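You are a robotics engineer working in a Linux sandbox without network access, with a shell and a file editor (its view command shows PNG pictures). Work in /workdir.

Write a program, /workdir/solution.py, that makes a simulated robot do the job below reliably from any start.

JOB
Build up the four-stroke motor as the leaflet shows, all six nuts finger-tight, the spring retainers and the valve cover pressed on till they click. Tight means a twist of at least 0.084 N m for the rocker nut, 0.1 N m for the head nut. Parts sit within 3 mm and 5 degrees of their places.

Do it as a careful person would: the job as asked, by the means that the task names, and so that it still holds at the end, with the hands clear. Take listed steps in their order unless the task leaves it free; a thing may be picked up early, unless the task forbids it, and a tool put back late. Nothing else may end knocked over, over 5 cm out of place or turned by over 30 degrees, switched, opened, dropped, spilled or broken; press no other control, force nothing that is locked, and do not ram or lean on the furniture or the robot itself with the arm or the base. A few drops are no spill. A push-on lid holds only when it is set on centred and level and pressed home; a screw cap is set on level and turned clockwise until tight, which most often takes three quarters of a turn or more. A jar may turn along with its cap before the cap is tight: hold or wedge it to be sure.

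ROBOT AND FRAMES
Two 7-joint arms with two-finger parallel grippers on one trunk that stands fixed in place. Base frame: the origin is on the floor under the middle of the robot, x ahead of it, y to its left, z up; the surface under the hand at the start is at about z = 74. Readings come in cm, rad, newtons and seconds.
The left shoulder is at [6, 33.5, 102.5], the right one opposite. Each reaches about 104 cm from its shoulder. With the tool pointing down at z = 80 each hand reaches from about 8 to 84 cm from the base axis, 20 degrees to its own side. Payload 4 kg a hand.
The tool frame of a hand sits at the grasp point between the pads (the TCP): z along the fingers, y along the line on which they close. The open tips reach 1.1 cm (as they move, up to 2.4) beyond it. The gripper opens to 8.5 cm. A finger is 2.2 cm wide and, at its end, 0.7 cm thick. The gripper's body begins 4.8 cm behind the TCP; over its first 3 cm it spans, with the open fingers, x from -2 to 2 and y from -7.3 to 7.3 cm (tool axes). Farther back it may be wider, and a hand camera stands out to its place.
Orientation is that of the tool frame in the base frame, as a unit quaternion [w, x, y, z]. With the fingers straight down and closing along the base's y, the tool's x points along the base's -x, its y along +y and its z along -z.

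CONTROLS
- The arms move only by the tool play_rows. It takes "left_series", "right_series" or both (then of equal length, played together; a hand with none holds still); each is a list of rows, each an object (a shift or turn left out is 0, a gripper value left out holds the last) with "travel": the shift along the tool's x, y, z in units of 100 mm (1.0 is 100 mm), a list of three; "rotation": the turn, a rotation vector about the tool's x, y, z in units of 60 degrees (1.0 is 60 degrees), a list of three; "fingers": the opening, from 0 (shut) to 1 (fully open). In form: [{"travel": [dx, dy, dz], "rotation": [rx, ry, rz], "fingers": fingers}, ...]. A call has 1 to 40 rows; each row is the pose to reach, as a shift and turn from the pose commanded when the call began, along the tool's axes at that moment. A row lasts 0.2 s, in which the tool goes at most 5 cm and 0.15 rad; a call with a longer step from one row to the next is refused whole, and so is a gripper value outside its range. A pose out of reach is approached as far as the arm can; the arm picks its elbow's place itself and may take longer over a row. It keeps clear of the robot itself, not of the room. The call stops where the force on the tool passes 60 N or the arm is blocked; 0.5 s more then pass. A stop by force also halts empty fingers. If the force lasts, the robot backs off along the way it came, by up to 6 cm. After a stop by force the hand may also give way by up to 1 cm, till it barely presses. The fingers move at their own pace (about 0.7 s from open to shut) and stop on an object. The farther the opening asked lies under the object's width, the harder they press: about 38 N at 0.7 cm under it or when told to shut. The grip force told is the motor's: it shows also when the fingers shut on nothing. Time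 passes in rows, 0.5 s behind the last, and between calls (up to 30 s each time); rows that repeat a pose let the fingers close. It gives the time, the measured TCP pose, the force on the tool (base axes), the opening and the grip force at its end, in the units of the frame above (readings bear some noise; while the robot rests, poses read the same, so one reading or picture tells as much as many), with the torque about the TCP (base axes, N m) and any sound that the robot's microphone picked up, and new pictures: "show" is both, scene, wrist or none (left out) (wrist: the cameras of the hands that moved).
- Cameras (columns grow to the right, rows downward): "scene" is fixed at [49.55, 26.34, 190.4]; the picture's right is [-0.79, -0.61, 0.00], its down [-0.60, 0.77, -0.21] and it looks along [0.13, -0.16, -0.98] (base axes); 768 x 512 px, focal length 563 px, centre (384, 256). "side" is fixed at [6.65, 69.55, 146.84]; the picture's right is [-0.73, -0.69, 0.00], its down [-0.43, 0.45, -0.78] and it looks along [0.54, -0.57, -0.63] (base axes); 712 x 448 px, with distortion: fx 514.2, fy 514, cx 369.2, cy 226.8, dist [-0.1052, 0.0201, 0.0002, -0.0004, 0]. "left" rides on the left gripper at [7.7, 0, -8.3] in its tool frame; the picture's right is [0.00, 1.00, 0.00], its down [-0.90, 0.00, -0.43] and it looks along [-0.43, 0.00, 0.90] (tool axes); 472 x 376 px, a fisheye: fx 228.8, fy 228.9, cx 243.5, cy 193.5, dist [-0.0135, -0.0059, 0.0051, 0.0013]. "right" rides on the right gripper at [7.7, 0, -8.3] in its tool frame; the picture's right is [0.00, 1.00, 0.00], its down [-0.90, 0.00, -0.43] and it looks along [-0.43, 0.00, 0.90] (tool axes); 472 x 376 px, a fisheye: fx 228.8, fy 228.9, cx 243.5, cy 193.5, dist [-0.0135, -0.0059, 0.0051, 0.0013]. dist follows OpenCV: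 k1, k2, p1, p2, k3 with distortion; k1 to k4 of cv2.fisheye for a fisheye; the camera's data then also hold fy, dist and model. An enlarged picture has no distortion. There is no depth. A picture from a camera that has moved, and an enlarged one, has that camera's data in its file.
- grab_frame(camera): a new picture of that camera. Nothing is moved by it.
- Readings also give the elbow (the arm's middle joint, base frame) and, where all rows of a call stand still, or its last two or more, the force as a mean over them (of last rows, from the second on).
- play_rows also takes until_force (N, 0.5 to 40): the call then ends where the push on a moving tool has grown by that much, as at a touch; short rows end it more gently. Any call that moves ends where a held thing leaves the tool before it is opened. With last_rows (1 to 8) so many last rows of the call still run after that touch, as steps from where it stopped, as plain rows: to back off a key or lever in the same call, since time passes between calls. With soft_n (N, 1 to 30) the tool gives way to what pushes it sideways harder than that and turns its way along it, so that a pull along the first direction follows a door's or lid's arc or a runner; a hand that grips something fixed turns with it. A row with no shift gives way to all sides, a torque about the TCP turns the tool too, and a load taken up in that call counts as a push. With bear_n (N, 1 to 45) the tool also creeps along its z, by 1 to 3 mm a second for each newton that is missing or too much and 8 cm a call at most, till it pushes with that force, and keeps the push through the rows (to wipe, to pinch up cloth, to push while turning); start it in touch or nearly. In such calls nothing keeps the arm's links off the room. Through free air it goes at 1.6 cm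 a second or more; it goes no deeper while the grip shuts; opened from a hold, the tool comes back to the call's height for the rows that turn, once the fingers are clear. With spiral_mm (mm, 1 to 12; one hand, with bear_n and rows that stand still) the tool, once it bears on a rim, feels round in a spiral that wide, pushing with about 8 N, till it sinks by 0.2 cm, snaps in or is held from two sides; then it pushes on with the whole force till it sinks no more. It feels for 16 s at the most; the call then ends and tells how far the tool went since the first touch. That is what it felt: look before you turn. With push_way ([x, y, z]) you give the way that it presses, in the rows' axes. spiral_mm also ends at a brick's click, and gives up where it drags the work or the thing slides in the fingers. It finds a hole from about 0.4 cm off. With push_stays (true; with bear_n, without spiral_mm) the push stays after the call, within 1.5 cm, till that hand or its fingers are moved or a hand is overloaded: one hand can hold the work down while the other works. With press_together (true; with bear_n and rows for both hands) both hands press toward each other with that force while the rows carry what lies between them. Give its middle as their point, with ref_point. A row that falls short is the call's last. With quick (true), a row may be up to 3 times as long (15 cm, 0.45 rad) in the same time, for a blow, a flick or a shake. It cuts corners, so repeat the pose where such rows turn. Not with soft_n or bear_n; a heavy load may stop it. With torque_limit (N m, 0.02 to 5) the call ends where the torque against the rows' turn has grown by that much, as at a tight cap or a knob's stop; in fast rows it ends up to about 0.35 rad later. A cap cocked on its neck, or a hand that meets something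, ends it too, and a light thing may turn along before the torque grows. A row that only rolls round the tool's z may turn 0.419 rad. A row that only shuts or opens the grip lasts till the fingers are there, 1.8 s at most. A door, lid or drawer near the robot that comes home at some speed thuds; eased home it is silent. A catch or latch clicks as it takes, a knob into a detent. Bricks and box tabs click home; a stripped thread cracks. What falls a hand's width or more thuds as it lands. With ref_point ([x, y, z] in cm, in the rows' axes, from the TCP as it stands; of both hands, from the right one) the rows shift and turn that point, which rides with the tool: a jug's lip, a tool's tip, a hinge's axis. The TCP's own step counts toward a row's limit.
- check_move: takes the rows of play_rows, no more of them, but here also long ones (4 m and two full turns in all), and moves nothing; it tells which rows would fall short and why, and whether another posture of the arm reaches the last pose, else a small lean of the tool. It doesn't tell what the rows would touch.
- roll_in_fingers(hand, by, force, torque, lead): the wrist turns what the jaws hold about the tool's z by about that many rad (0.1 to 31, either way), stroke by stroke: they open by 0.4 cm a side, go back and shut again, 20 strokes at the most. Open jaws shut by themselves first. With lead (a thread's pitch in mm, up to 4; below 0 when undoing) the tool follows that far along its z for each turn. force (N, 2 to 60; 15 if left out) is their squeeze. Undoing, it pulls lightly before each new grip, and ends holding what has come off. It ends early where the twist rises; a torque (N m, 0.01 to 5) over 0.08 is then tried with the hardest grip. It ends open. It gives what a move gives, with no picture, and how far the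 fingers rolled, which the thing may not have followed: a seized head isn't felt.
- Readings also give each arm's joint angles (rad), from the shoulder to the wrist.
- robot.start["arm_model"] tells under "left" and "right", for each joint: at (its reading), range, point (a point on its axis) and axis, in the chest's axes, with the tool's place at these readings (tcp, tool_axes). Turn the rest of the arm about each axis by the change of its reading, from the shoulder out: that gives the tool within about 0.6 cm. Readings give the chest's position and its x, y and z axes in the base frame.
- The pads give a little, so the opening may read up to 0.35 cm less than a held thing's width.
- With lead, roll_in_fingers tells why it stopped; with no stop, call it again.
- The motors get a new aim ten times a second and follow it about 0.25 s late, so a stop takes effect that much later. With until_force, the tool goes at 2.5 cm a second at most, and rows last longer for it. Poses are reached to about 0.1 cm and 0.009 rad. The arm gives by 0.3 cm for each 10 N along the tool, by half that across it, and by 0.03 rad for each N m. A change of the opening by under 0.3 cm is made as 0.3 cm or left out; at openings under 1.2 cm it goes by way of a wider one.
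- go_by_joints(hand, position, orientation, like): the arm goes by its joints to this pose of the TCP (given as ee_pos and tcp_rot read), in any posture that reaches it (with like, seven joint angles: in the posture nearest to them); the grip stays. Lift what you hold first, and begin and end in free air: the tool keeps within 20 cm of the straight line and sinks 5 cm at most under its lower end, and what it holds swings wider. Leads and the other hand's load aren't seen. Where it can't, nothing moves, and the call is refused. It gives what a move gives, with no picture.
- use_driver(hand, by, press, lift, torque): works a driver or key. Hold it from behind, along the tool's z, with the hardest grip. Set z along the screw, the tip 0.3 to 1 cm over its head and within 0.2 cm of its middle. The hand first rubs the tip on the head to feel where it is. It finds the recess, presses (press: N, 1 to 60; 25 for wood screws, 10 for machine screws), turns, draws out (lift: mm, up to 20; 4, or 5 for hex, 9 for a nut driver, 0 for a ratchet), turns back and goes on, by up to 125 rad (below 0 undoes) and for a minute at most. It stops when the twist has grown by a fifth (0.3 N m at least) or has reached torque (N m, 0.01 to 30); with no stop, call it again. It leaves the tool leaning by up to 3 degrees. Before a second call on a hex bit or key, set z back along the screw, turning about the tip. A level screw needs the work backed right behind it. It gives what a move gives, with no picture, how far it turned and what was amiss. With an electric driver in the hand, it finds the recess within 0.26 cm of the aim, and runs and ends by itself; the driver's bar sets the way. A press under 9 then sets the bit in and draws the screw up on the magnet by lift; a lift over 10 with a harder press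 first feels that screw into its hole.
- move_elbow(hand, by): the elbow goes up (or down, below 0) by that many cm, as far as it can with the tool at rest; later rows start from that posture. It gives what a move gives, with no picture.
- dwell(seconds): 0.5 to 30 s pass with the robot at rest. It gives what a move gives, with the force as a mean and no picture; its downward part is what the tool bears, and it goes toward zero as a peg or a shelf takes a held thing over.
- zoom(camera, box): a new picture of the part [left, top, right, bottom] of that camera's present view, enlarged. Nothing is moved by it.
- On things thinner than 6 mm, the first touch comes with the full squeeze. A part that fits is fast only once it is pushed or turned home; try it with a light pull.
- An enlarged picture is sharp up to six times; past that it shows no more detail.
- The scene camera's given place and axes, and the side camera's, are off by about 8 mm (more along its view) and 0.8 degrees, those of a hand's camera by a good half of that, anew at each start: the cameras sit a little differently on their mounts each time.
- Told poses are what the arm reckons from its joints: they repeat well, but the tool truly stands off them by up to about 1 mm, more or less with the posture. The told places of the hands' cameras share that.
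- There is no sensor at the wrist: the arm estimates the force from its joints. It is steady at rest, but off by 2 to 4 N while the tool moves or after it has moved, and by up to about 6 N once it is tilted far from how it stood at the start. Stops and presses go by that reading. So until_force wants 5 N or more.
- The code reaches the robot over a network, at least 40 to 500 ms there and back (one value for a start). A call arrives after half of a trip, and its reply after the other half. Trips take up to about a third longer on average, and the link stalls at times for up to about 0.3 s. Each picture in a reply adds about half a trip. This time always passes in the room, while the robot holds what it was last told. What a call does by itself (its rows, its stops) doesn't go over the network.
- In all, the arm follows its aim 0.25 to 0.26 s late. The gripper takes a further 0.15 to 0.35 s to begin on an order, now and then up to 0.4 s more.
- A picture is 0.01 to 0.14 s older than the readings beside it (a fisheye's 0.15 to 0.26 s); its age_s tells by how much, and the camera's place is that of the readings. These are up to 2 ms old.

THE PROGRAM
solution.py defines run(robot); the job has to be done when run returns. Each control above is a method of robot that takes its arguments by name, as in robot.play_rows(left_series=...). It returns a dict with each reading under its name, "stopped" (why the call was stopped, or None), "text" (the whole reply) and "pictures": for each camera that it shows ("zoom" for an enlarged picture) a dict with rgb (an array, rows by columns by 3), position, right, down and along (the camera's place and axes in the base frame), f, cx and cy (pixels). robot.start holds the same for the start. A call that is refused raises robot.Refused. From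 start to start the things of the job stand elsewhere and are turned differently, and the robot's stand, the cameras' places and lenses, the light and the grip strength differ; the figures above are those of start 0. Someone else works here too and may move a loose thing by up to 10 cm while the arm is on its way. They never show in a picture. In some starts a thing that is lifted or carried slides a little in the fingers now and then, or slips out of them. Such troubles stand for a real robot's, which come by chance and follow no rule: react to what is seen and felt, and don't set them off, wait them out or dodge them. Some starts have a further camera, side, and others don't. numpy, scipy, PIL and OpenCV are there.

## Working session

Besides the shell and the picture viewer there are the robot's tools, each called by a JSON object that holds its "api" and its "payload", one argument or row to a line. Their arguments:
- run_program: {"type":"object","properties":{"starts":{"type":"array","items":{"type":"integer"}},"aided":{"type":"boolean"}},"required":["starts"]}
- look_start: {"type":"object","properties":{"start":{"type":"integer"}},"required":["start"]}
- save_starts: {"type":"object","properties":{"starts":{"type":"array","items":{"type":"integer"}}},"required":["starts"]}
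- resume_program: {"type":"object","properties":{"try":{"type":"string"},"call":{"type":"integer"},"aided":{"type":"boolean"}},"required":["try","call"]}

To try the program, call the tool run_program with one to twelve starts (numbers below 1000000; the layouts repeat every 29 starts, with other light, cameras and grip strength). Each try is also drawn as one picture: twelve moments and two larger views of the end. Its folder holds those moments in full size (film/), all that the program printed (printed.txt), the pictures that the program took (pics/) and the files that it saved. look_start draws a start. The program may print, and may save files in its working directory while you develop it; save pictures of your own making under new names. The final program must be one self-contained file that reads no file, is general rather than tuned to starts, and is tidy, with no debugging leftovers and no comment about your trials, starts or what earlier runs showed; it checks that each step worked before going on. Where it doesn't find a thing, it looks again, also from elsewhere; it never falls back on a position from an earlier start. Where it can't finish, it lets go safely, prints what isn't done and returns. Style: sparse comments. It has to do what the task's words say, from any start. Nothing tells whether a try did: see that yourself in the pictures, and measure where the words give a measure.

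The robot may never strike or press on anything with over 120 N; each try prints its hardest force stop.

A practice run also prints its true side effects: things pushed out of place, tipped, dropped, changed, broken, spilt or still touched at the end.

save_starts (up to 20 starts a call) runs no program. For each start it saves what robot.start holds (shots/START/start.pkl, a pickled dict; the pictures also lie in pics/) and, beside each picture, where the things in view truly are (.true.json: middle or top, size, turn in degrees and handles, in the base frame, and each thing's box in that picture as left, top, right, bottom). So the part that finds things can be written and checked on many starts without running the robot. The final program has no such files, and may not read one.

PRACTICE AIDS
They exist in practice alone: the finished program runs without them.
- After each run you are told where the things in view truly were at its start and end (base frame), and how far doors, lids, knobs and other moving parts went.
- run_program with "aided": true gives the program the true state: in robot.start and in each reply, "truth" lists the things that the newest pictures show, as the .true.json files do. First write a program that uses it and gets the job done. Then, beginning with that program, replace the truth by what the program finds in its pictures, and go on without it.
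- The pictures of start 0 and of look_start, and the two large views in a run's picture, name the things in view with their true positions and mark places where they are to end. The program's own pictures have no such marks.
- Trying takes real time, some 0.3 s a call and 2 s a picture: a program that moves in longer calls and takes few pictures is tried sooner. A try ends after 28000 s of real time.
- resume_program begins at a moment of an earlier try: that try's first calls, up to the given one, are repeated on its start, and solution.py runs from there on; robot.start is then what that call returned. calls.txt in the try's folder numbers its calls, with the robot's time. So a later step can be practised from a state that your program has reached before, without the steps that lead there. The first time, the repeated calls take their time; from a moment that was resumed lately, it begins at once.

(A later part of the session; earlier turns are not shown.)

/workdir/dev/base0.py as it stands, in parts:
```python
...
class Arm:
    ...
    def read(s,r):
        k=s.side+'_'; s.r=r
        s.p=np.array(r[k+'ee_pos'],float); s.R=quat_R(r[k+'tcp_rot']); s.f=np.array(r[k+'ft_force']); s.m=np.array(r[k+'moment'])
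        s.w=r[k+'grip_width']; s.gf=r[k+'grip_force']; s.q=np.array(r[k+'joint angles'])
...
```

```bash
cd /workdir && ls && wc -l src/*.py solution.py && python -c "import ast;ast.parse(open('solution.py').read());print('ok')" && tail -30 solution.py
```

```text
dev
pics
runs
shots
solution.py
src
start0
tr.py
v
   119 src/10_geom.py
   293 src/15_shape.py
   127 src/17_kinds.py
   141 src/20_view.py
    71 src/25_fit.py
   153 src/27_detect.py
   224 src/30_arm.py
    87 src/40_terrain.py
   156 src/50_plan.py
   305 src/60_bench.py
   389 src/70_job.py
  2205 solution.py
  4270 total
ok
@hook(Bench, 'take_stock')
def _(old, s, views, *a, **k):
    had = list(s.parts); r = old(s, views, *a, **k)
    log('STOCK', ' '.join(f'{p.kind.name}({p.centre[0]:.0f},{p.centre[1]:.0f},{p.ground:.0f},{p.pose.R[2,2]:.0f}){p.quality:.2f}' for p in s.parts if p not in had), 'MISSING', [k.name for k in s.missing()])
    pickle.dump([dict(rgb=cv2.imencode('.jpg', v.rgb, [1, 97, cv2.IMWRITE_JPEG_SAMPLING_FACTOR, cv2.IMWRITE_JPEG_SAMPLING_FACTOR_444])[1], cam=pp(v.pose), f=v.f, c=v.centre, tool=pp(v.tool), w=v.width) for v in views], open(f"survey{D['n']}.pkl", 'wb')); return r
def plain(p): return (p.kind.name, *pp(p.pose), p.quality, p.mounted)
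@hook(Job, 'persist')
def _(old, s, step, place):
    i = [(a, b) for a in STEPS for b in a.places].index((step, place))
    if RESUME and i < RESUME['i']: return
    if i >= UNTIL or i in SKIP: return
    if i: pickle.dump(dict(n=D['n'], i=i, parts=[plain(p) for p in s.parts], stands=[plain(p) for p in s.stands], clutter=zlib.compress(np.uint8(s.clutter * 2).tobytes()), err={k: pp(a.mount_error) for k, a in ((a.side, a) for a in s.arms)}), open(f'state{i}.pkl', 'wb'))
    log('==== STEP', i, step.kind.name, place, 'real %.0f' % (time.time() - D['t0']))
    try: return old(s, step, place)
    except Exception as e:
        log('STEP FAILED', traceback.format_exc()); print('FAILED', i, repr(e)[:70])
        if i < 2 or s.load: raise
if RESUME:
    RESUME = pickle.loads(base64.b64decode(RESUME))
    @hook(Bench, 'wake')
    def _(old, s):
        for k, a in ((a.side, a) for a in s.arms): a.mount_error = Pose(*RESUME['err'][k])
        s.parts = [Part(KN[a], Pose(p, R), q, m) for a, p, R, q, m in RESUME['parts']]
        s.stands = [Part(KN[a], Pose(p, R), q, m) for a, p, R, q, m in RESUME.get('stands', [])]
        s.clutter = np.float32(np.frombuffer(zlib.decompress(RESUME['clutter']), np.uint8).reshape(300, 520) / 2)
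_run = run
def run(robot):
    try: _run(Spy(robot))
    except Exception as e: log(traceback.format_exc()); print('EXC', repr(e)[:100])
    import resource; log('END real %.0f cpu %.0f mem %d' % (time.time() - D['t0'], time.process_time(), resource.getrusage(0).ru_maxrss // 1024), {k: v for k, v in os.environ.items() if 'THREAD' in k})
```

{"api": "run_program", "payload": {
  "starts": [59,61,72,73,74,86,84,85,79,60,62,64],
  "aided": true
}}

```text
start 59: the program ran to its end; ended at 13931 s after 12127 calls; force stops 0; side effects: none; picture: runs/034_start59/film.png
truly, at the start (base frame, cm): head gasket middle [72.8, 15.9, 75.7], turned -89.0 degrees; cylinder head middle [43.8, 5.8, 77.7], turned -85.0 degrees; guide plate middle [61.3, 14.7, 74.8], turned 4.0 degrees; push rod middle [67.6, -21.6, 80.1], turned -76.0 degrees; blue valve spring middle [57.0, -33.4, 75.2], turned -12.0 degrees; rocker arm middle [78.0, -10.4, 74.6], turned -18.0 degrees; push rod middle [68.7, -26.4, 80.1], turned -76.0 degrees; blue valve spring middle [76.5, -27.9, 75.2], turned -50.0 degrees; rocker arm middle [64.1, -15.5, 74.6], turned 109.0 degrees; head nut middle [50.1, -38.1, 74.8], turned -43.0 degrees; head nut middle [77.2, -22.3, 74.8], turned 7.0 degrees; head nut middle [75.5, 5.7, 74.8], turned 55.0 degrees; head nut middle [53.5, -26.8, 74.8], turned 66.0 degrees; spring retainer middle [62.2, 7.6, 74.4], turned 2.0 degrees; spring retainer middle [75.0, -1.4, 74.4], turned -77.0 degrees; rocker nut middle [55.3, 5.5, 74.6], turned 104.0 degrees
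truly, at the end (base frame, cm): head gasket middle [67.0, -2.9, 83.3], turned -90.0 degrees; cylinder head middle [65.2, -3.0, 87.1], turned -90.0 degrees; guide plate middle [68.2, -2.9, 88.6], turned -89.0 degrees; push rod middle [69.6, -4.8, 84.2], turned -90.0 degrees; blue valve spring middle [64.3, -1.1, 87.6], turned -32.0 degrees; rocker arm middle [67.0, -5.0, 90.3], turned -90.0 degrees; push rod middle [69.5, -1.0, 84.2], turned -69.0 degrees; blue valve spring middle [64.3, -4.9, 87.6], turned 131.0 degrees; rocker arm middle [67.0, -1.1, 90.3], turned 90.0 degrees; head nut middle [70.8, 2.2, 87.1], turned 125.0 degrees; head nut middle [63.2, -8.2, 87.1], turned -67.0 degrees; head nut middle [63.2, 2.2, 87.1], turned -83.0 degrees; head nut middle [70.8, -8.2, 87.1], turned 172.0 degrees; spring retainer middle [64.3, -1.1, 89.2], turned -119.0 degrees; spring retainer middle [75.0, -3.6, 74.4], turned -68.0 degrees; rocker nut middle [66.9, -1.1, 91.0], turned -27.0 degrees
TROUBLE 297 the head nut does not get tight
TROUBLE 2028 the retainer could not be fetched
TROUBLE 3998 the retainer could not be fetched
TROUBLE 5956 the retainer could not be fetched
TROUBLE 7916 the retainer could not be fetched
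TROUBLE 9880 the retainer could not be fetched
TROUBLE 11857 the retainer could not be fetched
FAILED 12 Trouble('the retainer could not be fetched')

start 61: the program ran to its end; ended at 2380 s after 1000 calls; force stops 0; side effects: none; picture: runs/034_start61/film.png
truly, at the start (base frame, cm): head gasket middle [75.7, 31.2, 75.7], turned -88.0 degrees; cylinder head middle [54.7, 34.0, 77.7], turned -103.0 degrees; guide plate middle [54.8, 49.3, 74.8], turned 152.0 degrees; push rod middle [71.5, -16.4, 80.1], turned -87.0 degrees; blue valve spring middle [56.9, -2.0, 75.2], turned 33.0 degrees; rocker arm middle [70.3, -28.6, 74.6], turned 92.0 degrees; push rod middle [71.7, -21.3, 80.1], turned -87.0 degrees; blue valve spring middle [61.6, -2.5, 75.2], turned 164.0 degrees; rocker arm middle [72.5, -3.6, 74.6], turned 116.0 degrees; head nut middle [64.3, 22.9, 74.8], turned -59.0 degrees; head nut middle [53.2, -9.7, 74.8], turned -15.0 degrees; head nut middle [64.4, -14.0, 74.8], turned 127.0 degrees; head nut middle [69.8, 1.6, 74.8], turned -113.0 degrees; spring retainer middle [57.8, 8.6, 74.4], turned -53.0 degrees; spring retainer middle [74.5, 1.9, 74.4], turned 122.0 degrees; rocker nut middle [66.6, -19.1, 74.6], turned -57.0 degrees
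truly, at the end (base frame, cm): head gasket middle [67.0, 11.9, 83.3], turned -90.0 degrees; cylinder head middle [65.4, 12.0, 87.1], turned -90.0 degrees; guide plate middle [68.3, 12.0, 88.6], turned -90.0 degrees; push rod middle [69.6, 10.0, 84.2], turned -36.0 degrees; blue valve spring middle [64.5, 13.8, 87.6], turned 33.0 degrees; rocker arm middle [67.0, 10.0, 90.3], turned 90.0 degrees; push rod middle [69.6, 13.9, 84.2], turned -170.0 degrees; blue valve spring middle [64.5, 10.1, 87.6], turned -77.0 degrees; rocker arm middle [67.1, 13.8, 90.3], turned 91.0 degrees; head nut middle [70.8, 6.8, 87.1], turned -46.0 degrees; head nut middle [70.8, 17.2, 87.1], turned 106.0 degrees; head nut middle [63.2, 17.2, 87.1], turned -137.0 degrees; head nut middle [63.2, 6.8, 87.1], turned 96.0 degrees; spring retainer middle [64.5, 10.1, 89.2], turned 69.0 degrees; spring retainer middle [64.5, 13.9, 89.2], turned -176.0 degrees; rocker nut middle [67.1, 13.9, 91.0], turned 122.0 degrees

start 72: the simulator could not run this start; take another

start 73: the program ran to its end; ended at 2353 s after 1148 calls; force stops 0; side effects: none; picture: runs/034_start73/film.png
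truly, at the start (base frame, cm): head gasket middle [67.3, 36.6, 75.7], turned -85.0 degrees; cylinder head middle [41.7, 22.4, 77.7], turned -92.0 degrees; guide plate middle [60.6, 53.8, 74.8], turned -19.0 degrees; push rod middle [72.4, -13.0, 80.1], turned -90.0 degrees; blue valve spring middle [56.6, 5.9, 75.2], turned 122.0 degrees; rocker arm middle [56.8, -16.1, 74.6], turned 94.0 degrees; push rod middle [72.3, -17.9, 80.1], turned -90.0 degrees; blue valve spring middle [70.1, -24.3, 75.2], turned -19.0 degrees; rocker arm middle [61.8, -8.9, 74.6], turned 29.0 degrees; head nut middle [61.8, -2.6, 74.8], turned 160.0 degrees; head nut middle [63.4, -17.1, 74.8], turned 81.0 degrees; head nut middle [38.4, 11.5, 74.8], turned -153.0 degrees; head nut middle [46.4, -2.7, 74.8], turned 113.0 degrees; spring retainer middle [64.4, -21.3, 74.4], turned 170.0 degrees; spring retainer middle [67.7, 4.7, 74.4], turned 0.0 degrees; rocker nut middle [73.6, 2.0, 74.6], turned 100.0 degrees
truly, at the end (base frame, cm): head gasket middle [62.0, 17.1, 83.3], turned -90.0 degrees; cylinder head middle [60.3, 17.1, 87.1], turned -90.0 degrees; guide plate middle [63.2, 17.1, 88.6], turned -88.0 degrees; push rod middle [64.5, 19.0, 84.2], turned -78.0 degrees; blue valve spring middle [59.5, 18.9, 87.6], turned -119.0 degrees; rocker arm middle [62.0, 15.1, 90.3], turned 91.0 degrees; push rod middle [64.7, 15.2, 84.2], turned -167.0 degrees; blue valve spring middle [59.4, 15.2, 87.6], turned 80.0 degrees; rocker arm middle [62.1, 18.9, 90.3], turned 92.0 degrees; head nut middle [65.8, 11.8, 87.1], turned -74.0 degrees; head nut middle [58.2, 11.8, 87.1], turned 114.0 degrees; head nut middle [58.2, 22.2, 87.1], turned -4.0 degrees; head nut middle [65.8, 22.2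, 87.2], turned -133.0 degrees; spring retainer middle [59.4, 15.2, 89.2], turned -122.0 degrees; spring retainer middle [59.4, 19.0, 89.2], turned -76.0 degrees; rocker nut middle [62.0, 15.2, 91.0], turned -144.0 degrees
TROUBLE 159 the gasket slipped out
TROUBLE 559 the push rod is not seen on its seat

start 74: the program ran to its end; ended at 10598 s after 8301 calls; force stops 0; side effects: none; picture: runs/034_start74/film.png
truly, at the start (base frame, cm): head gasket middle [70.2, 30.7, 75.7], turned -109.0 degrees; cylinder head middle [48.7, -5.3, 77.7], turned -72.0 degrees; guide plate middle [50.6, 38.7, 74.8], turned -26.0 degrees; push rod middle [77.7, -17.7, 80.1], turned -91.0 degrees; blue valve spring middle [73.6, -30.5, 75.2], turned -110.0 degrees; rocker arm middle [69.9, -16.6, 74.6], turned -120.0 degrees; push rod middle [77.5, -22.7, 80.1], turned -91.0 degrees; blue valve spring middle [77.9, 5.9, 75.2], turned -95.0 degrees; rocker arm middle [65.5, -28.3, 74.6], turned 47.0 degrees; head nut middle [52.8, 7.4, 74.8], turned 104.0 degrees; head nut middle [71.7, -2.3, 74.8], turned 67.0 degrees; head nut middle [49.5, -26.1, 74.8], turned 112.0 degrees; head nut middle [73.5, -7.7, 74.8], turned 45.0 degrees; spring retainer middle [75.2, 20.2, 74.4], turned -5.0 degrees; spring retainer middle [66.9, 1.3, 74.4], turned 6.0 degrees; rocker nut middle [74.6, 14.8, 74.6], turned 97.0 degrees
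truly, at the end (base frame, cm): head gasket middle [67.0, 11.9, 83.3], turned -90.0 degrees; cylinder head middle [65.3, 11.9, 87.1], turned -90.0 degrees; guide plate middle [68.3, 12.0, 88.6], turned -90.0 degrees; push rod middle [69.6, 10.1, 84.2], turned -60.0 degrees; blue valve spring middle [64.3, 10.0, 87.6], turned -68.0 degrees; rocker arm middle [66.9, 13.9, 90.4], turned -88.0 degrees; push rod middle [69.5, 13.8, 84.2], turned -125.0 degrees; blue valve spring middle [64.4, 13.8, 87.6], turned 25.0 degrees; rocker arm middle [63.5, -31.2, 74.6], turned -103.0 degrees; head nut middle [70.8, 17.2, 87.2], turned -42.0 degrees; head nut middle [63.2, 17.2, 87.1], turned 161.0 degrees; head nut middle [70.8, 6.8, 87.1], turned 143.0 degrees; head nut middle [63.2, 6.8, 87.1], turned 93.0 degrees; spring retainer middle [64.3, 13.8, 89.2], turned -25.0 degrees; spring retainer middle [64.4, 10.0, 89.2], turned 174.0 degrees; rocker nut middle [48.0, 18.0, 74.6], turned 67.0 degrees
TROUBLE 504 the head nut slipped out
TROUBLE 847 the rocker slipped out
TROUBLE 1902 the rocker could not be fetched
TROUBLE 3519 the rocker could not be fetched
TROUBLE 5096 the rocker could not be fetched
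TROUBLE 6784 the rocker could not be fetched
TROUBLE 8200 the rocker could not be fetched
FAILED 14 Trouble('the rocker could not be fetched')
TROUBLE 8205 the left arm did not get through
FAILED 15 Trouble('the left arm did not get through')
TROUBLE 8233 the left arm did not get through
FAILED 16 Trouble('the left arm did not get through')
TROUBLE 8261 the left arm did not get through
FAILED 17 Trouble('the left arm did not get through')
The hands could not be brought clear.

start 86: the program ran to its end; ended at 3518 s after 2174 calls; force stops 0; side effects: none; picture: runs/034_start86/film.png
truly, at the start (base frame, cm): head gasket middle [69.4, 20.6, 75.7], turned -117.0 degrees; cylinder head middle [41.1, 19.9, 77.7], turned -142.0 degrees; guide plate middle [50.1, 40.9, 74.8], turned -44.0 degrees; push rod middle [70.4, -28.3, 80.1], turned -59.0 degrees; blue valve spring middle [42.4, -18.1, 75.2], turned 74.0 degrees; rocker arm middle [74.4, -9.8, 74.6], turned -120.0 degrees; push rod middle [72.9, -32.5, 80.1], turned -59.0 degrees; blue valve spring middle [58.0, -7.4, 75.2], turned -125.0 degrees; rocker arm middle [53.0, -31.5, 74.6], turned -116.0 degrees; head nut middle [76.8, -15.4, 74.8], turned -120.0 degrees; head nut middle [47.4, 7.3, 74.8], turned -92.0 degrees; head nut middle [78.1, 3.6, 74.8], turned -107.0 degrees; head nut middle [54.7, -23.5, 74.8], turned -30.0 degrees; spring retainer middle [47.9, -1.4, 74.4], turned 122.0 degrees; spring retainer middle [83.8, -41.2, 74.4], turned 160.0 degrees; rocker nut middle [77.1, -0.7, 74.6], turned -51.0 degrees
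truly, at the end (base frame, cm): head gasket middle [67.0, 1.9, 83.3], turned -90.0 degrees; cylinder head middle [65.3, 1.9, 87.1], turned -90.0 degrees; guide plate middle [68.3, 1.8, 88.6], turned -91.0 degrees; push rod middle [69.6, -0.1, 84.2], turned -47.0 degrees; blue valve spring middle [64.5, 3.8, 87.6], turned 104.0 degrees; rocker arm middle [67.1, 3.8, 90.3], turned -89.0 degrees; push rod middle [69.7, 3.8, 84.2], turned -29.0 degrees; blue valve spring middle [64.5, 0.0, 87.6], turned 5.0 degrees; rocker arm middle [67.0, 0.0, 90.3], turned -90.0 degrees; head nut middle [63.2, -3.2, 87.1], turned -125.0 degrees; head nut middle [63.2, 7.2, 87.1], turned 35.0 degrees; head nut middle [70.8, 7.2, 87.1], turned -24.0 degrees; head nut middle [70.8, -3.2, 87.1], turned 114.0 degrees; spring retainer middle [64.4, 3.8, 89.2], turned 128.0 degrees; spring retainer middle [64.4, 0.0, 89.2], turned 33.0 degrees; rocker nut middle [67.0, 0.0, 91.0], turned 161.0 degrees
TROUBLE 992 the cover does not click
TROUBLE 1250 the cover is nowhere to be seen
TROUBLE 1479 the cover is nowhere to be seen
TROUBLE 1708 the cover is nowhere to be seen
TROUBLE 1937 the cover is nowhere to be seen
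TROUBLE 2167 the cover is nowhere to be seen
FAILED 17 Trouble('the cover is nowhere to be seen')

start 84: the program ran to its end; ended at 6828 s after 5629 calls; force stops 0; side effects: none; picture: runs/034_start84/film.png
truly, at the start (base frame, cm): head gasket middle [75.3, 37.2, 75.7], turned -98.0 degrees; cylinder head middle [54.3, 33.1, 77.7], turned -166.0 degrees; guide plate middle [48.4, 49.2, 74.8], turned -91.0 degrees; push rod middle [78.1, -15.1, 80.1], turned -109.0 degrees; blue valve spring middle [49.0, -2.7, 75.2], turned 32.0 degrees; rocker arm middle [75.6, -1.9, 74.6], turned 171.0 degrees; push rod middle [76.4, -19.7, 80.1], turned -109.0 degrees; blue valve spring middle [53.3, -2.1, 75.2], turned 167.0 degrees; rocker arm middle [55.6, 11.4, 74.6], turned -54.0 degrees; head nut middle [65.7, 34.2, 74.8], turned -14.0 degrees; head nut middle [67.4, 1.3, 74.8], turned -119.0 degrees; head nut middle [77.8, 12.8, 74.8], turned 71.0 degrees; head nut middle [71.3, -2.4, 74.8], turned -148.0 degrees; spring retainer middle [74.9, 25.0, 74.4], turned -30.0 degrees; spring retainer middle [59.9, 2.1, 74.4], turned -29.0 degrees; rocker nut middle [77.3, 19.2, 74.6], turned -40.0 degrees
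truly, at the end (base frame, cm): head gasket middle [67.0, 16.9, 83.3], turned -90.0 degrees; cylinder head middle [65.2, 17.0, 87.1], turned -90.0 degrees; guide plate middle [68.1, 17.0, 88.6], turned -90.0 degrees; push rod middle [69.5, 15.1, 84.2], turned -176.0 degrees; blue valve spring middle [64.3, 18.8, 87.6], turned 42.0 degrees; rocker arm middle [66.9, 15.1, 90.3], turned 90.0 degrees; push rod middle [69.5, 18.9, 84.2], turned -39.0 degrees; blue valve spring middle [64.4, 15.2, 87.6], turned -121.0 degrees; rocker arm middle [67.0, 18.9, 90.3], turned 91.0 degrees; head nut middle [70.8, 22.2, 87.1], turned 43.0 degrees; head nut middle [70.8, 11.8, 87.1], turned -87.0 degrees; head nut middle [63.2, 11.8, 87.1], turned -148.0 degrees; head nut middle [63.2, 22.2, 87.2], turned -10.0 degrees; spring retainer middle [64.3, 15.1, 89.2], turned -38.0 degrees; spring retainer middle [64.3, 18.9, 89.2], turned -9.0 degrees; rocker nut middle [66.9, 15.1, 91.0], turned -1.0 degrees
TROUBLE 906 the cover slipped out
TROUBLE 1054 the left arm did not get through
TROUBLE 1312 the cover is nowhere to be seen
TROUBLE 1710 the cover is nowhere to be seen
TROUBLE 3668 the cover could not be fetched
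TROUBLE 5621 the cover could not be fetched
FAILED 17 Trouble('the cover could not be fetched')

start 85: the program did not end by itself; ended at 18841 s after 16692 calls; force stops 0; side effects: none; picture: runs/034_start85/film.png
truly, at the start (base frame, cm): head gasket middle [68.7, 28.3, 75.7], turned -110.0 degrees; cylinder head middle [43.6, 22.1, 77.7], turned 179.0 degrees; guide plate middle [47.4, 40.6, 74.8], turned 47.0 degrees; push rod middle [71.7, -22.0, 80.1], turned -88.0 degrees; blue valve spring middle [66.4, -3.5, 75.2], turned 144.0 degrees; rocker arm middle [81.5, 0.4, 74.6], turned 101.0 degrees; push rod middle [71.8, -27.0, 80.1], turned -88.0 degrees; blue valve spring middle [67.0, -25.7, 75.2], turned -132.0 degrees; rocker arm middle [57.4, -7.9, 74.6], turned -88.0 degrees; head nut middle [73.0, 0.5, 74.8], turned -25.0 degrees; head nut middle [58.5, -19.5, 74.8], turned 95.0 degrees; head nut middle [43.4, 8.0, 74.8], turned -125.0 degrees; head nut middle [44.2, -19.2, 74.8], turned -28.0 degrees; spring retainer middle [53.7, 1.9, 74.4], turned -34.0 degrees; spring retainer middle [82.2, -32.1, 74.4], turned -118.0 degrees; rocker nut middle [51.8, -15.6, 74.6], turned -180.0 degrees
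truly, at the end (base frame, cm): 
TROUBLE 247 the head nut slipped out
TROUBLE 287 the head nut slipped out
TROUBLE 948 the head nut could not be fetched
TROUBLE 1854 the head nut could not be fetched
TROUBLE 2996 the head nut could not be fetched
TROUBLE 4139 the head nut could not be fetched
TROUBLE 5291 the head nut could not be fetched
TROUBLE 6431 the head nut could not be fetched
FAILED 4 Trouble('the head nut could not be fetched')
TROUBLE 7572 the head nut could not be fetched
TROUBLE 8724 the head nut could not be fetched
TROUBLE 9870 the head nut could not be fetched
TROUBLE 11023 the head nut could not be fetched
TROUBLE 12173 the head nut could not be fetched
TROUBLE 13311 the head nut could not be fetched
FAILED 5 Trouble('the head nut could not be fetched')
TROUBLE 13917 index 1566 is out of bounds for axis 1 with size 1560
TROUBLE 14317 index 1565 is out of bounds for axis 1 with size 1560
TROUBLE 15134 index 1566 is out of bounds for axis 1 with size 1560
TROUBLE 15530 index 1565 is out of bounds for axis 1 with size 1560
TROUBLE 15926 index 1566 is out of bounds for axis 1 with size 1560
TROUBLE 16325 index 1566 is out of bounds for axis 1 with size 1560
FAILED 12 Trouble('index 1566 is out of bounds for axis 1 with size 1560')

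start 79: the program did not end by itself; ended at 18062 s after 19308 calls; force stops 0; side effects: none; picture: runs/034_start79/film.png
truly, at the start (base frame, cm): head gasket middle [68.6, 37.2, 75.7], turned -100.0 degrees; cylinder head middle [45.5, 36.4, 77.7], turned 57.0 degrees; guide plate middle [45.9, 56.7, 74.8], turned -61.0 degrees; push rod middle [72.6, -12.8, 80.1], turned -93.0 degrees; blue valve spring middle [55.8, 6.4, 75.2], turned -77.0 degrees; rocker arm middle [44.7, -16.8, 74.6], turned 37.0 degrees; push rod middle [72.3, -17.5, 80.1], turned -93.0 degrees; blue valve spring middle [53.9, -23.5, 75.2], turned -161.0 degrees; rocker arm middle [60.4, -13.3, 74.6], turned -140.0 degrees; head nut middle [50.2, 20.4, 74.8], turned -1.0 degrees; head nut middle [59.6, -2.4, 74.8], turned 161.0 degrees; head nut middle [80.3, 5.2, 74.8], turned 104.0 degrees; head nut middle [44.2, 14.3, 74.8], turned 130.0 degrees; spring retainer middle [37.4, 4.8, 74.4], turned -61.0 degrees; spring retainer middle [54.5, -0.3, 74.4], turned 141.0 degrees; rocker nut middle [63.8, 6.1, 74.6], turned 142.0 degrees
truly, at the end (base frame, cm): head gasket middle [62.0, 17.1, 83.3], turned -90.0 degrees; cylinder head middle [60.3, 17.1, 87.1], turned -90.0 degrees; guide plate middle [63.2, 17.0, 88.6], turned -91.0 degrees; push rod middle [64.5, 15.0, 84.2], turned -83.0 degrees; blue valve spring middle [59.4, 18.9, 87.6], turned 53.0 degrees; rocker arm middle [61.9, 18.9, 90.3], turned 91.0 degrees; push rod middle [64.6, 18.8, 84.2], turned -11.0 degrees; blue valve spring middle [59.4, 15.1, 87.6], turned 102.0 degrees; rocker arm middle [61.9, 15.1, 90.3], turned -89.0 degrees; head nut middle [58.2, 22.2, 87.1], turned -18.0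 degrees; head nut middle [65.8, 22.2, 87.1], turned -75.0 degrees; head nut middle [58.2, 11.8, 87.1], turned 91.0 degrees; head nut middle [65.8, 11.8, 87.1], turned -139.0 degrees; spring retainer middle [59.4, 19.0, 89.2], turned -30.0 degrees; spring retainer middle [44.5, -0.8, 74.4], turned 67.0 degrees; rocker nut middle [62.0, 15.2, 91.0], turned -138.0 degrees
TROUBLE 203 the head slipped out
TROUBLE 567 the push rod slipped out
TROUBLE 693 the retainer slipped out
TROUBLE 2135 the retainer could not be fetched
TROUBLE 3977 the retainer could not be fetched
TROUBLE 5947 the retainer could not be fetched
TROUBLE 7922 the retainer could not be fetched
TROUBLE 9902 the retainer could not be fetched
TROUBLE 11866 the retainer could not be fetched
FAILED 12 Trouble('the retainer could not be fetched')
TROUBLE 12307 the rocker nut slipped out
TROUBLE 12967 the cover slipped out
TROUBLE 13011 the cover slipped out
TROUBLE 14882 the cover could not be fetched
TROUBLE 16740 the cover could not be fetched
TROUBLE 18716 the cover could not be fetched

start 60: the program ran to its end; ended at 2084 s after 907 calls; force stops 0; side effects: none; picture: runs/034_start60/film.png
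truly, at the start (base frame, cm): head gasket middle [69.4, 26.0, 75.7], turned -124.0 degrees; cylinder head middle [40.0, 6.8, 77.7], turned 128.0 degrees; guide plate middle [76.8, 8.6, 74.8], turned 167.0 degrees; push rod middle [72.1, -30.7, 80.1], turned -93.0 degrees; blue valve spring middle [71.5, -9.9, 75.2], turned -58.0 degrees; rocker arm middle [45.6, -14.9, 74.6], turned 161.0 degrees; push rod middle [71.8, -35.6, 80.1], turned -93.0 degrees; blue valve spring middle [65.2, -32.1, 75.2], turned 51.0 degrees; rocker arm middle [71.4, -18.7, 74.6], turned 137.0 degrees; head nut middle [69.5, -24.9, 74.8], turned -126.0 degrees; head nut middle [59.2, -31.4, 74.8], turned -92.0 degrees; head nut middle [64.6, -27.7, 74.8], turned 124.0 degrees; head nut middle [55.4, -5.5, 74.8], turned 83.0 degrees; spring retainer middle [83.6, -34.0, 74.4], turned 109.0 degrees; spring retainer middle [56.1, -13.1, 74.4], turned -115.0 degrees; rocker nut middle [56.9, -0.6, 74.6], turned -51.0 degrees
truly, at the end (base frame, cm): head gasket middle [67.1, 2.0, 83.3], turned -90.0 degrees; cylinder head middle [65.3, 2.1, 87.1], turned -90.0 degrees; guide plate middle [68.3, 2.1, 88.6], turned -91.0 degrees; push rod middle [69.6, 0.1, 84.2], turned -71.0 degrees; blue valve spring middle [64.5, 4.0, 87.6], turned -127.0 degrees; rocker arm middle [67.1, 3.9, 90.3], turned -89.0 degrees; push rod middle [69.6, 4.0, 84.2], turned -70.0 degrees; blue valve spring middle [64.4, 0.2, 87.6], turned 81.0 degrees; rocker arm middle [67.0, 0.1, 90.3], turned 90.0 degrees; head nut middle [63.2, 7.2, 87.1], turned 36.0 degrees; head nut middle [70.8, -3.2, 87.1], turned 55.0 degrees; head nut middle [63.2, -3.2, 87.1], turned 115.0 degrees; head nut middle [70.8, 7.2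, 87.2], turned -42.0 degrees; spring retainer middle [64.4, 0.2, 89.2], turned -113.0 degrees; spring retainer middle [64.4, 4.0, 89.2], turned -89.0 degrees; rocker nut middle [67.0, 4.0, 91.0], turned -133.0 degrees

start 62: the program ran to its end; ended at 15065 s after 12628 calls; force stops 0; side effects: none; picture: runs/034_start62/film.png
truly, at the start (base frame, cm): head gasket middle [63.5, 34.9, 75.7], turned -81.0 degrees; cylinder head middle [44.5, 34.9, 77.7], turned -174.0 degrees; guide plate middle [59.5, 50.1, 74.8], turned -83.0 degrees; push rod middle [72.8, -4.2, 80.1], turned -100.0 degrees; blue valve spring middle [73.8, 22.6, 75.2], turned -2.0 degrees; rocker arm middle [71.1, 6.5, 74.6], turned 175.0 degrees; push rod middle [71.8, -9.0, 80.1], turned -100.0 degrees; blue valve spring middle [71.3, 13.2, 75.2], turned 145.0 degrees; rocker arm middle [51.3, 13.0, 74.6], turned 1.0 degrees; head nut middle [35.1, 10.4, 74.8], turned -38.0 degrees; head nut middle [45.4, -10.2, 74.8], turned 160.0 degrees; head nut middle [49.6, 21.8, 74.8], turned 70.0 degrees; head nut middle [90.4, -22.0, 74.8], turned 163.0 degrees; spring retainer middle [60.1, -2.8, 74.4], turned -107.0 degrees; spring retainer middle [63.8, -7.3, 74.4], turned 134.0 degrees; rocker nut middle [58.2, -13.3, 74.6], turned -178.0 degrees
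truly, at the end (base frame, cm): head gasket middle [62.0, 16.9, 83.3], turned -90.0 degrees; cylinder head middle [60.2, 17.0, 87.1], turned -90.0 degrees; guide plate middle [63.1, 17.0, 88.6], turned -90.0 degrees; push rod middle [64.6, 15.2, 84.2], turned 129.0 degrees; blue valve spring middle [59.4, 15.2, 87.6], turned -22.0 degrees; rocker arm middle [61.9, 15.1, 90.4], turned -89.0 degrees; push rod middle [64.5, 18.9, 84.2], turned -100.0 degrees; rocker arm middle [62.0, 18.9, 90.3], turned -90.0 degrees; head nut middle [65.8, 11.8, 87.1], turned 50.0 degrees; head nut middle [65.8, 22.2, 87.1], turned -75.0 degrees; head nut middle [58.2, 22.2, 87.1], turned -136.0 degrees; head nut middle [58.2, 11.8, 87.1], turned -27.0 degrees; spring retainer middle [59.3, 18.9, 89.2], turned -82.0 degrees; spring retainer middle [59.3, 15.1, 89.2], turned 157.0 degrees; rocker nut middle [61.9, 18.9, 91.0], turned -86.0 degrees; rocker nut middle [46.0, 0.4, 74.6], turned -90.0 degrees
TROUBLE 3252 the rocker nut could not be fetched
TROUBLE 5231 the rocker nut could not be fetched
TROUBLE 7205 the rocker nut could not be fetched
TROUBLE 9051 the rocker nut could not be fetched
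TROUBLE 10635 the rocker nut could not be fetched
TROUBLE 12588 the rocker nut could not be fetched
FAILED 16 Trouble('the rocker nut could not be fetched')

start 64: the program ran to its end; ended at 2500 s after 1320 calls; force stops 0; side effects: none; picture: runs/034_start64/film.png
truly, at the start (base frame, cm): head gasket middle [66.7, 20.4, 75.7], turned -89.0 degrees; cylinder head middle [42.1, 31.1, 77.7], turned -48.0 degrees; guide plate middle [58.1, 38.9, 74.8], turned -59.0 degrees; push rod middle [66.2, -16.7, 80.1], turned -120.0 degrees; blue valve spring middle [52.2, 5.8, 75.2], turned -150.0 degrees; rocker arm middle [44.5, -21.5, 74.6], turned -35.0 degrees; push rod middle [63.6, -20.9, 80.1], turned -120.0 degrees; blue valve spring middle [64.1, -11.7, 75.2], turned -25.0 degrees; rocker arm middle [50.2, -1.7, 74.6], turned 50.0 degrees; head nut middle [51.8, -9.5, 74.8], turned 132.0 degrees; head nut middle [58.5, -11.8, 74.8], turned 38.0 degrees; head nut middle [74.0, -2.5, 74.8], turned 150.0 degrees; head nut middle [51.9, -19.2, 74.8], turned -50.0 degrees; spring retainer middle [76.7, -8.8, 74.4], turned -132.0 degrees; spring retainer middle [58.9, 15.6, 74.4], turned -176.0 degrees; rocker nut middle [46.5, -35.9, 74.6], turned 73.0 degrees
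truly, at the end (base frame, cm): head gasket middle [62.0, 1.9, 83.3], turned -90.0 degrees; cylinder head middle [60.2, 2.0, 87.1], turned -90.0 degrees; guide plate middle [63.2, 2.0, 88.6], turned -91.0 degrees; push rod middle [64.5, 0.0, 84.2], turned -140.0 degrees; blue valve spring middle [59.4, 0.1, 87.6], turned 100.0 degrees; rocker arm middle [61.9, 3.8, 90.3], turned 89.0 degrees; push rod middle [64.6, 3.8, 84.2], turned -102.0 degrees; blue valve spring middle [59.4, 3.9, 87.6], turned 5.0 degrees; rocker arm middle [61.9, 0.1, 89.7], turned -91.0 degrees; head nut middle [65.8, 7.2, 87.2], turned -144.0 degrees; head nut middle [58.2, -3.2, 87.1], turned -5.0 degrees; head nut middle [65.8, -3.2, 87.1], turned -36.0 degrees; head nut middle [58.2, 7.2, 87.1], turned 46.0 degrees; spring retainer middle [59.3, 3.9, 89.2], turned 91.0 degrees; spring retainer middle [59.3, 0.1, 89.2], turned 122.0 degrees; rocker nut middle [61.9, 3.9, 91.0], turned -104.0 degrees
TROUBLE 665 the rocker slipped out
TROUBLE 914 the rocker is not seen on its seat
```

```bash
cd /workdir && for s in 59 61 73 74 86 84 85 79 60 62 64; do echo "== $s"; tail -1 runs/034_start$s/log.txt | cut -c1-120; done; nproc; free -g; df -h . | tail -1
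```

```text
== 59
[12127 13931s] END real 20906 cpu 1369 mem 341 {'OPENBLAS_NUM_THREADS': '1', 'OMP_NUM_THREADS': '1'}
== 61
[1000 2380s] END real 4008 cpu 108 mem 287 {'OPENBLAS_NUM_THREADS': '1', 'OMP_NUM_THREADS': '1'}
== 73
[1148 2353s] END real 4067 cpu 131 mem 321 {'OPENBLAS_NUM_THREADS': '1', 'OMP_NUM_THREADS': '1'}
== 74
[8301 10598s] END real 15281 cpu 2075 mem 339 {'OPENBLAS_NUM_THREADS': '1', 'OMP_NUM_THREADS': '1'}
== 86
[2174 3518s] END real 5602 cpu 191 mem 338 {'OPENBLAS_NUM_THREADS': '1', 'OMP_NUM_THREADS': '1'}
== 84
[5629 6828s] END real 10105 cpu 471 mem 342 {'OPENBLAS_NUM_THREADS': '1', 'OMP_NUM_THREADS': '1'}
== 85
[16691 18834s] SURVEY 
== 79
[19303 18058s]    . dwell [ 40.95  22.96 105.97] e [-0.05 -0.04 -0.03] 
== 60
[907 2084s] END real 3481 cpu 90 mem 298 {'OPENBLAS_NUM_THREADS': '1', 'OMP_NUM_THREADS': '1'}
== 62
[12628 15064s] END real 22217 cpu 1622 mem 349 {'OPENBLAS_NUM_THREADS': '1', 'OMP_NUM_THREADS': '1'}
== 64
[1320 2500s] END real 4166 cpu 166 mem 318 {'OPENBLAS_NUM_THREADS': '1', 'OMP_NUM_THREADS': '1'}
2
               total        used        free      shared  buff/cache   available
Mem:               3           0           2           0           1           3
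Swap:              0           0           0
/dev/vda        252G   24G   58G  30% /
```

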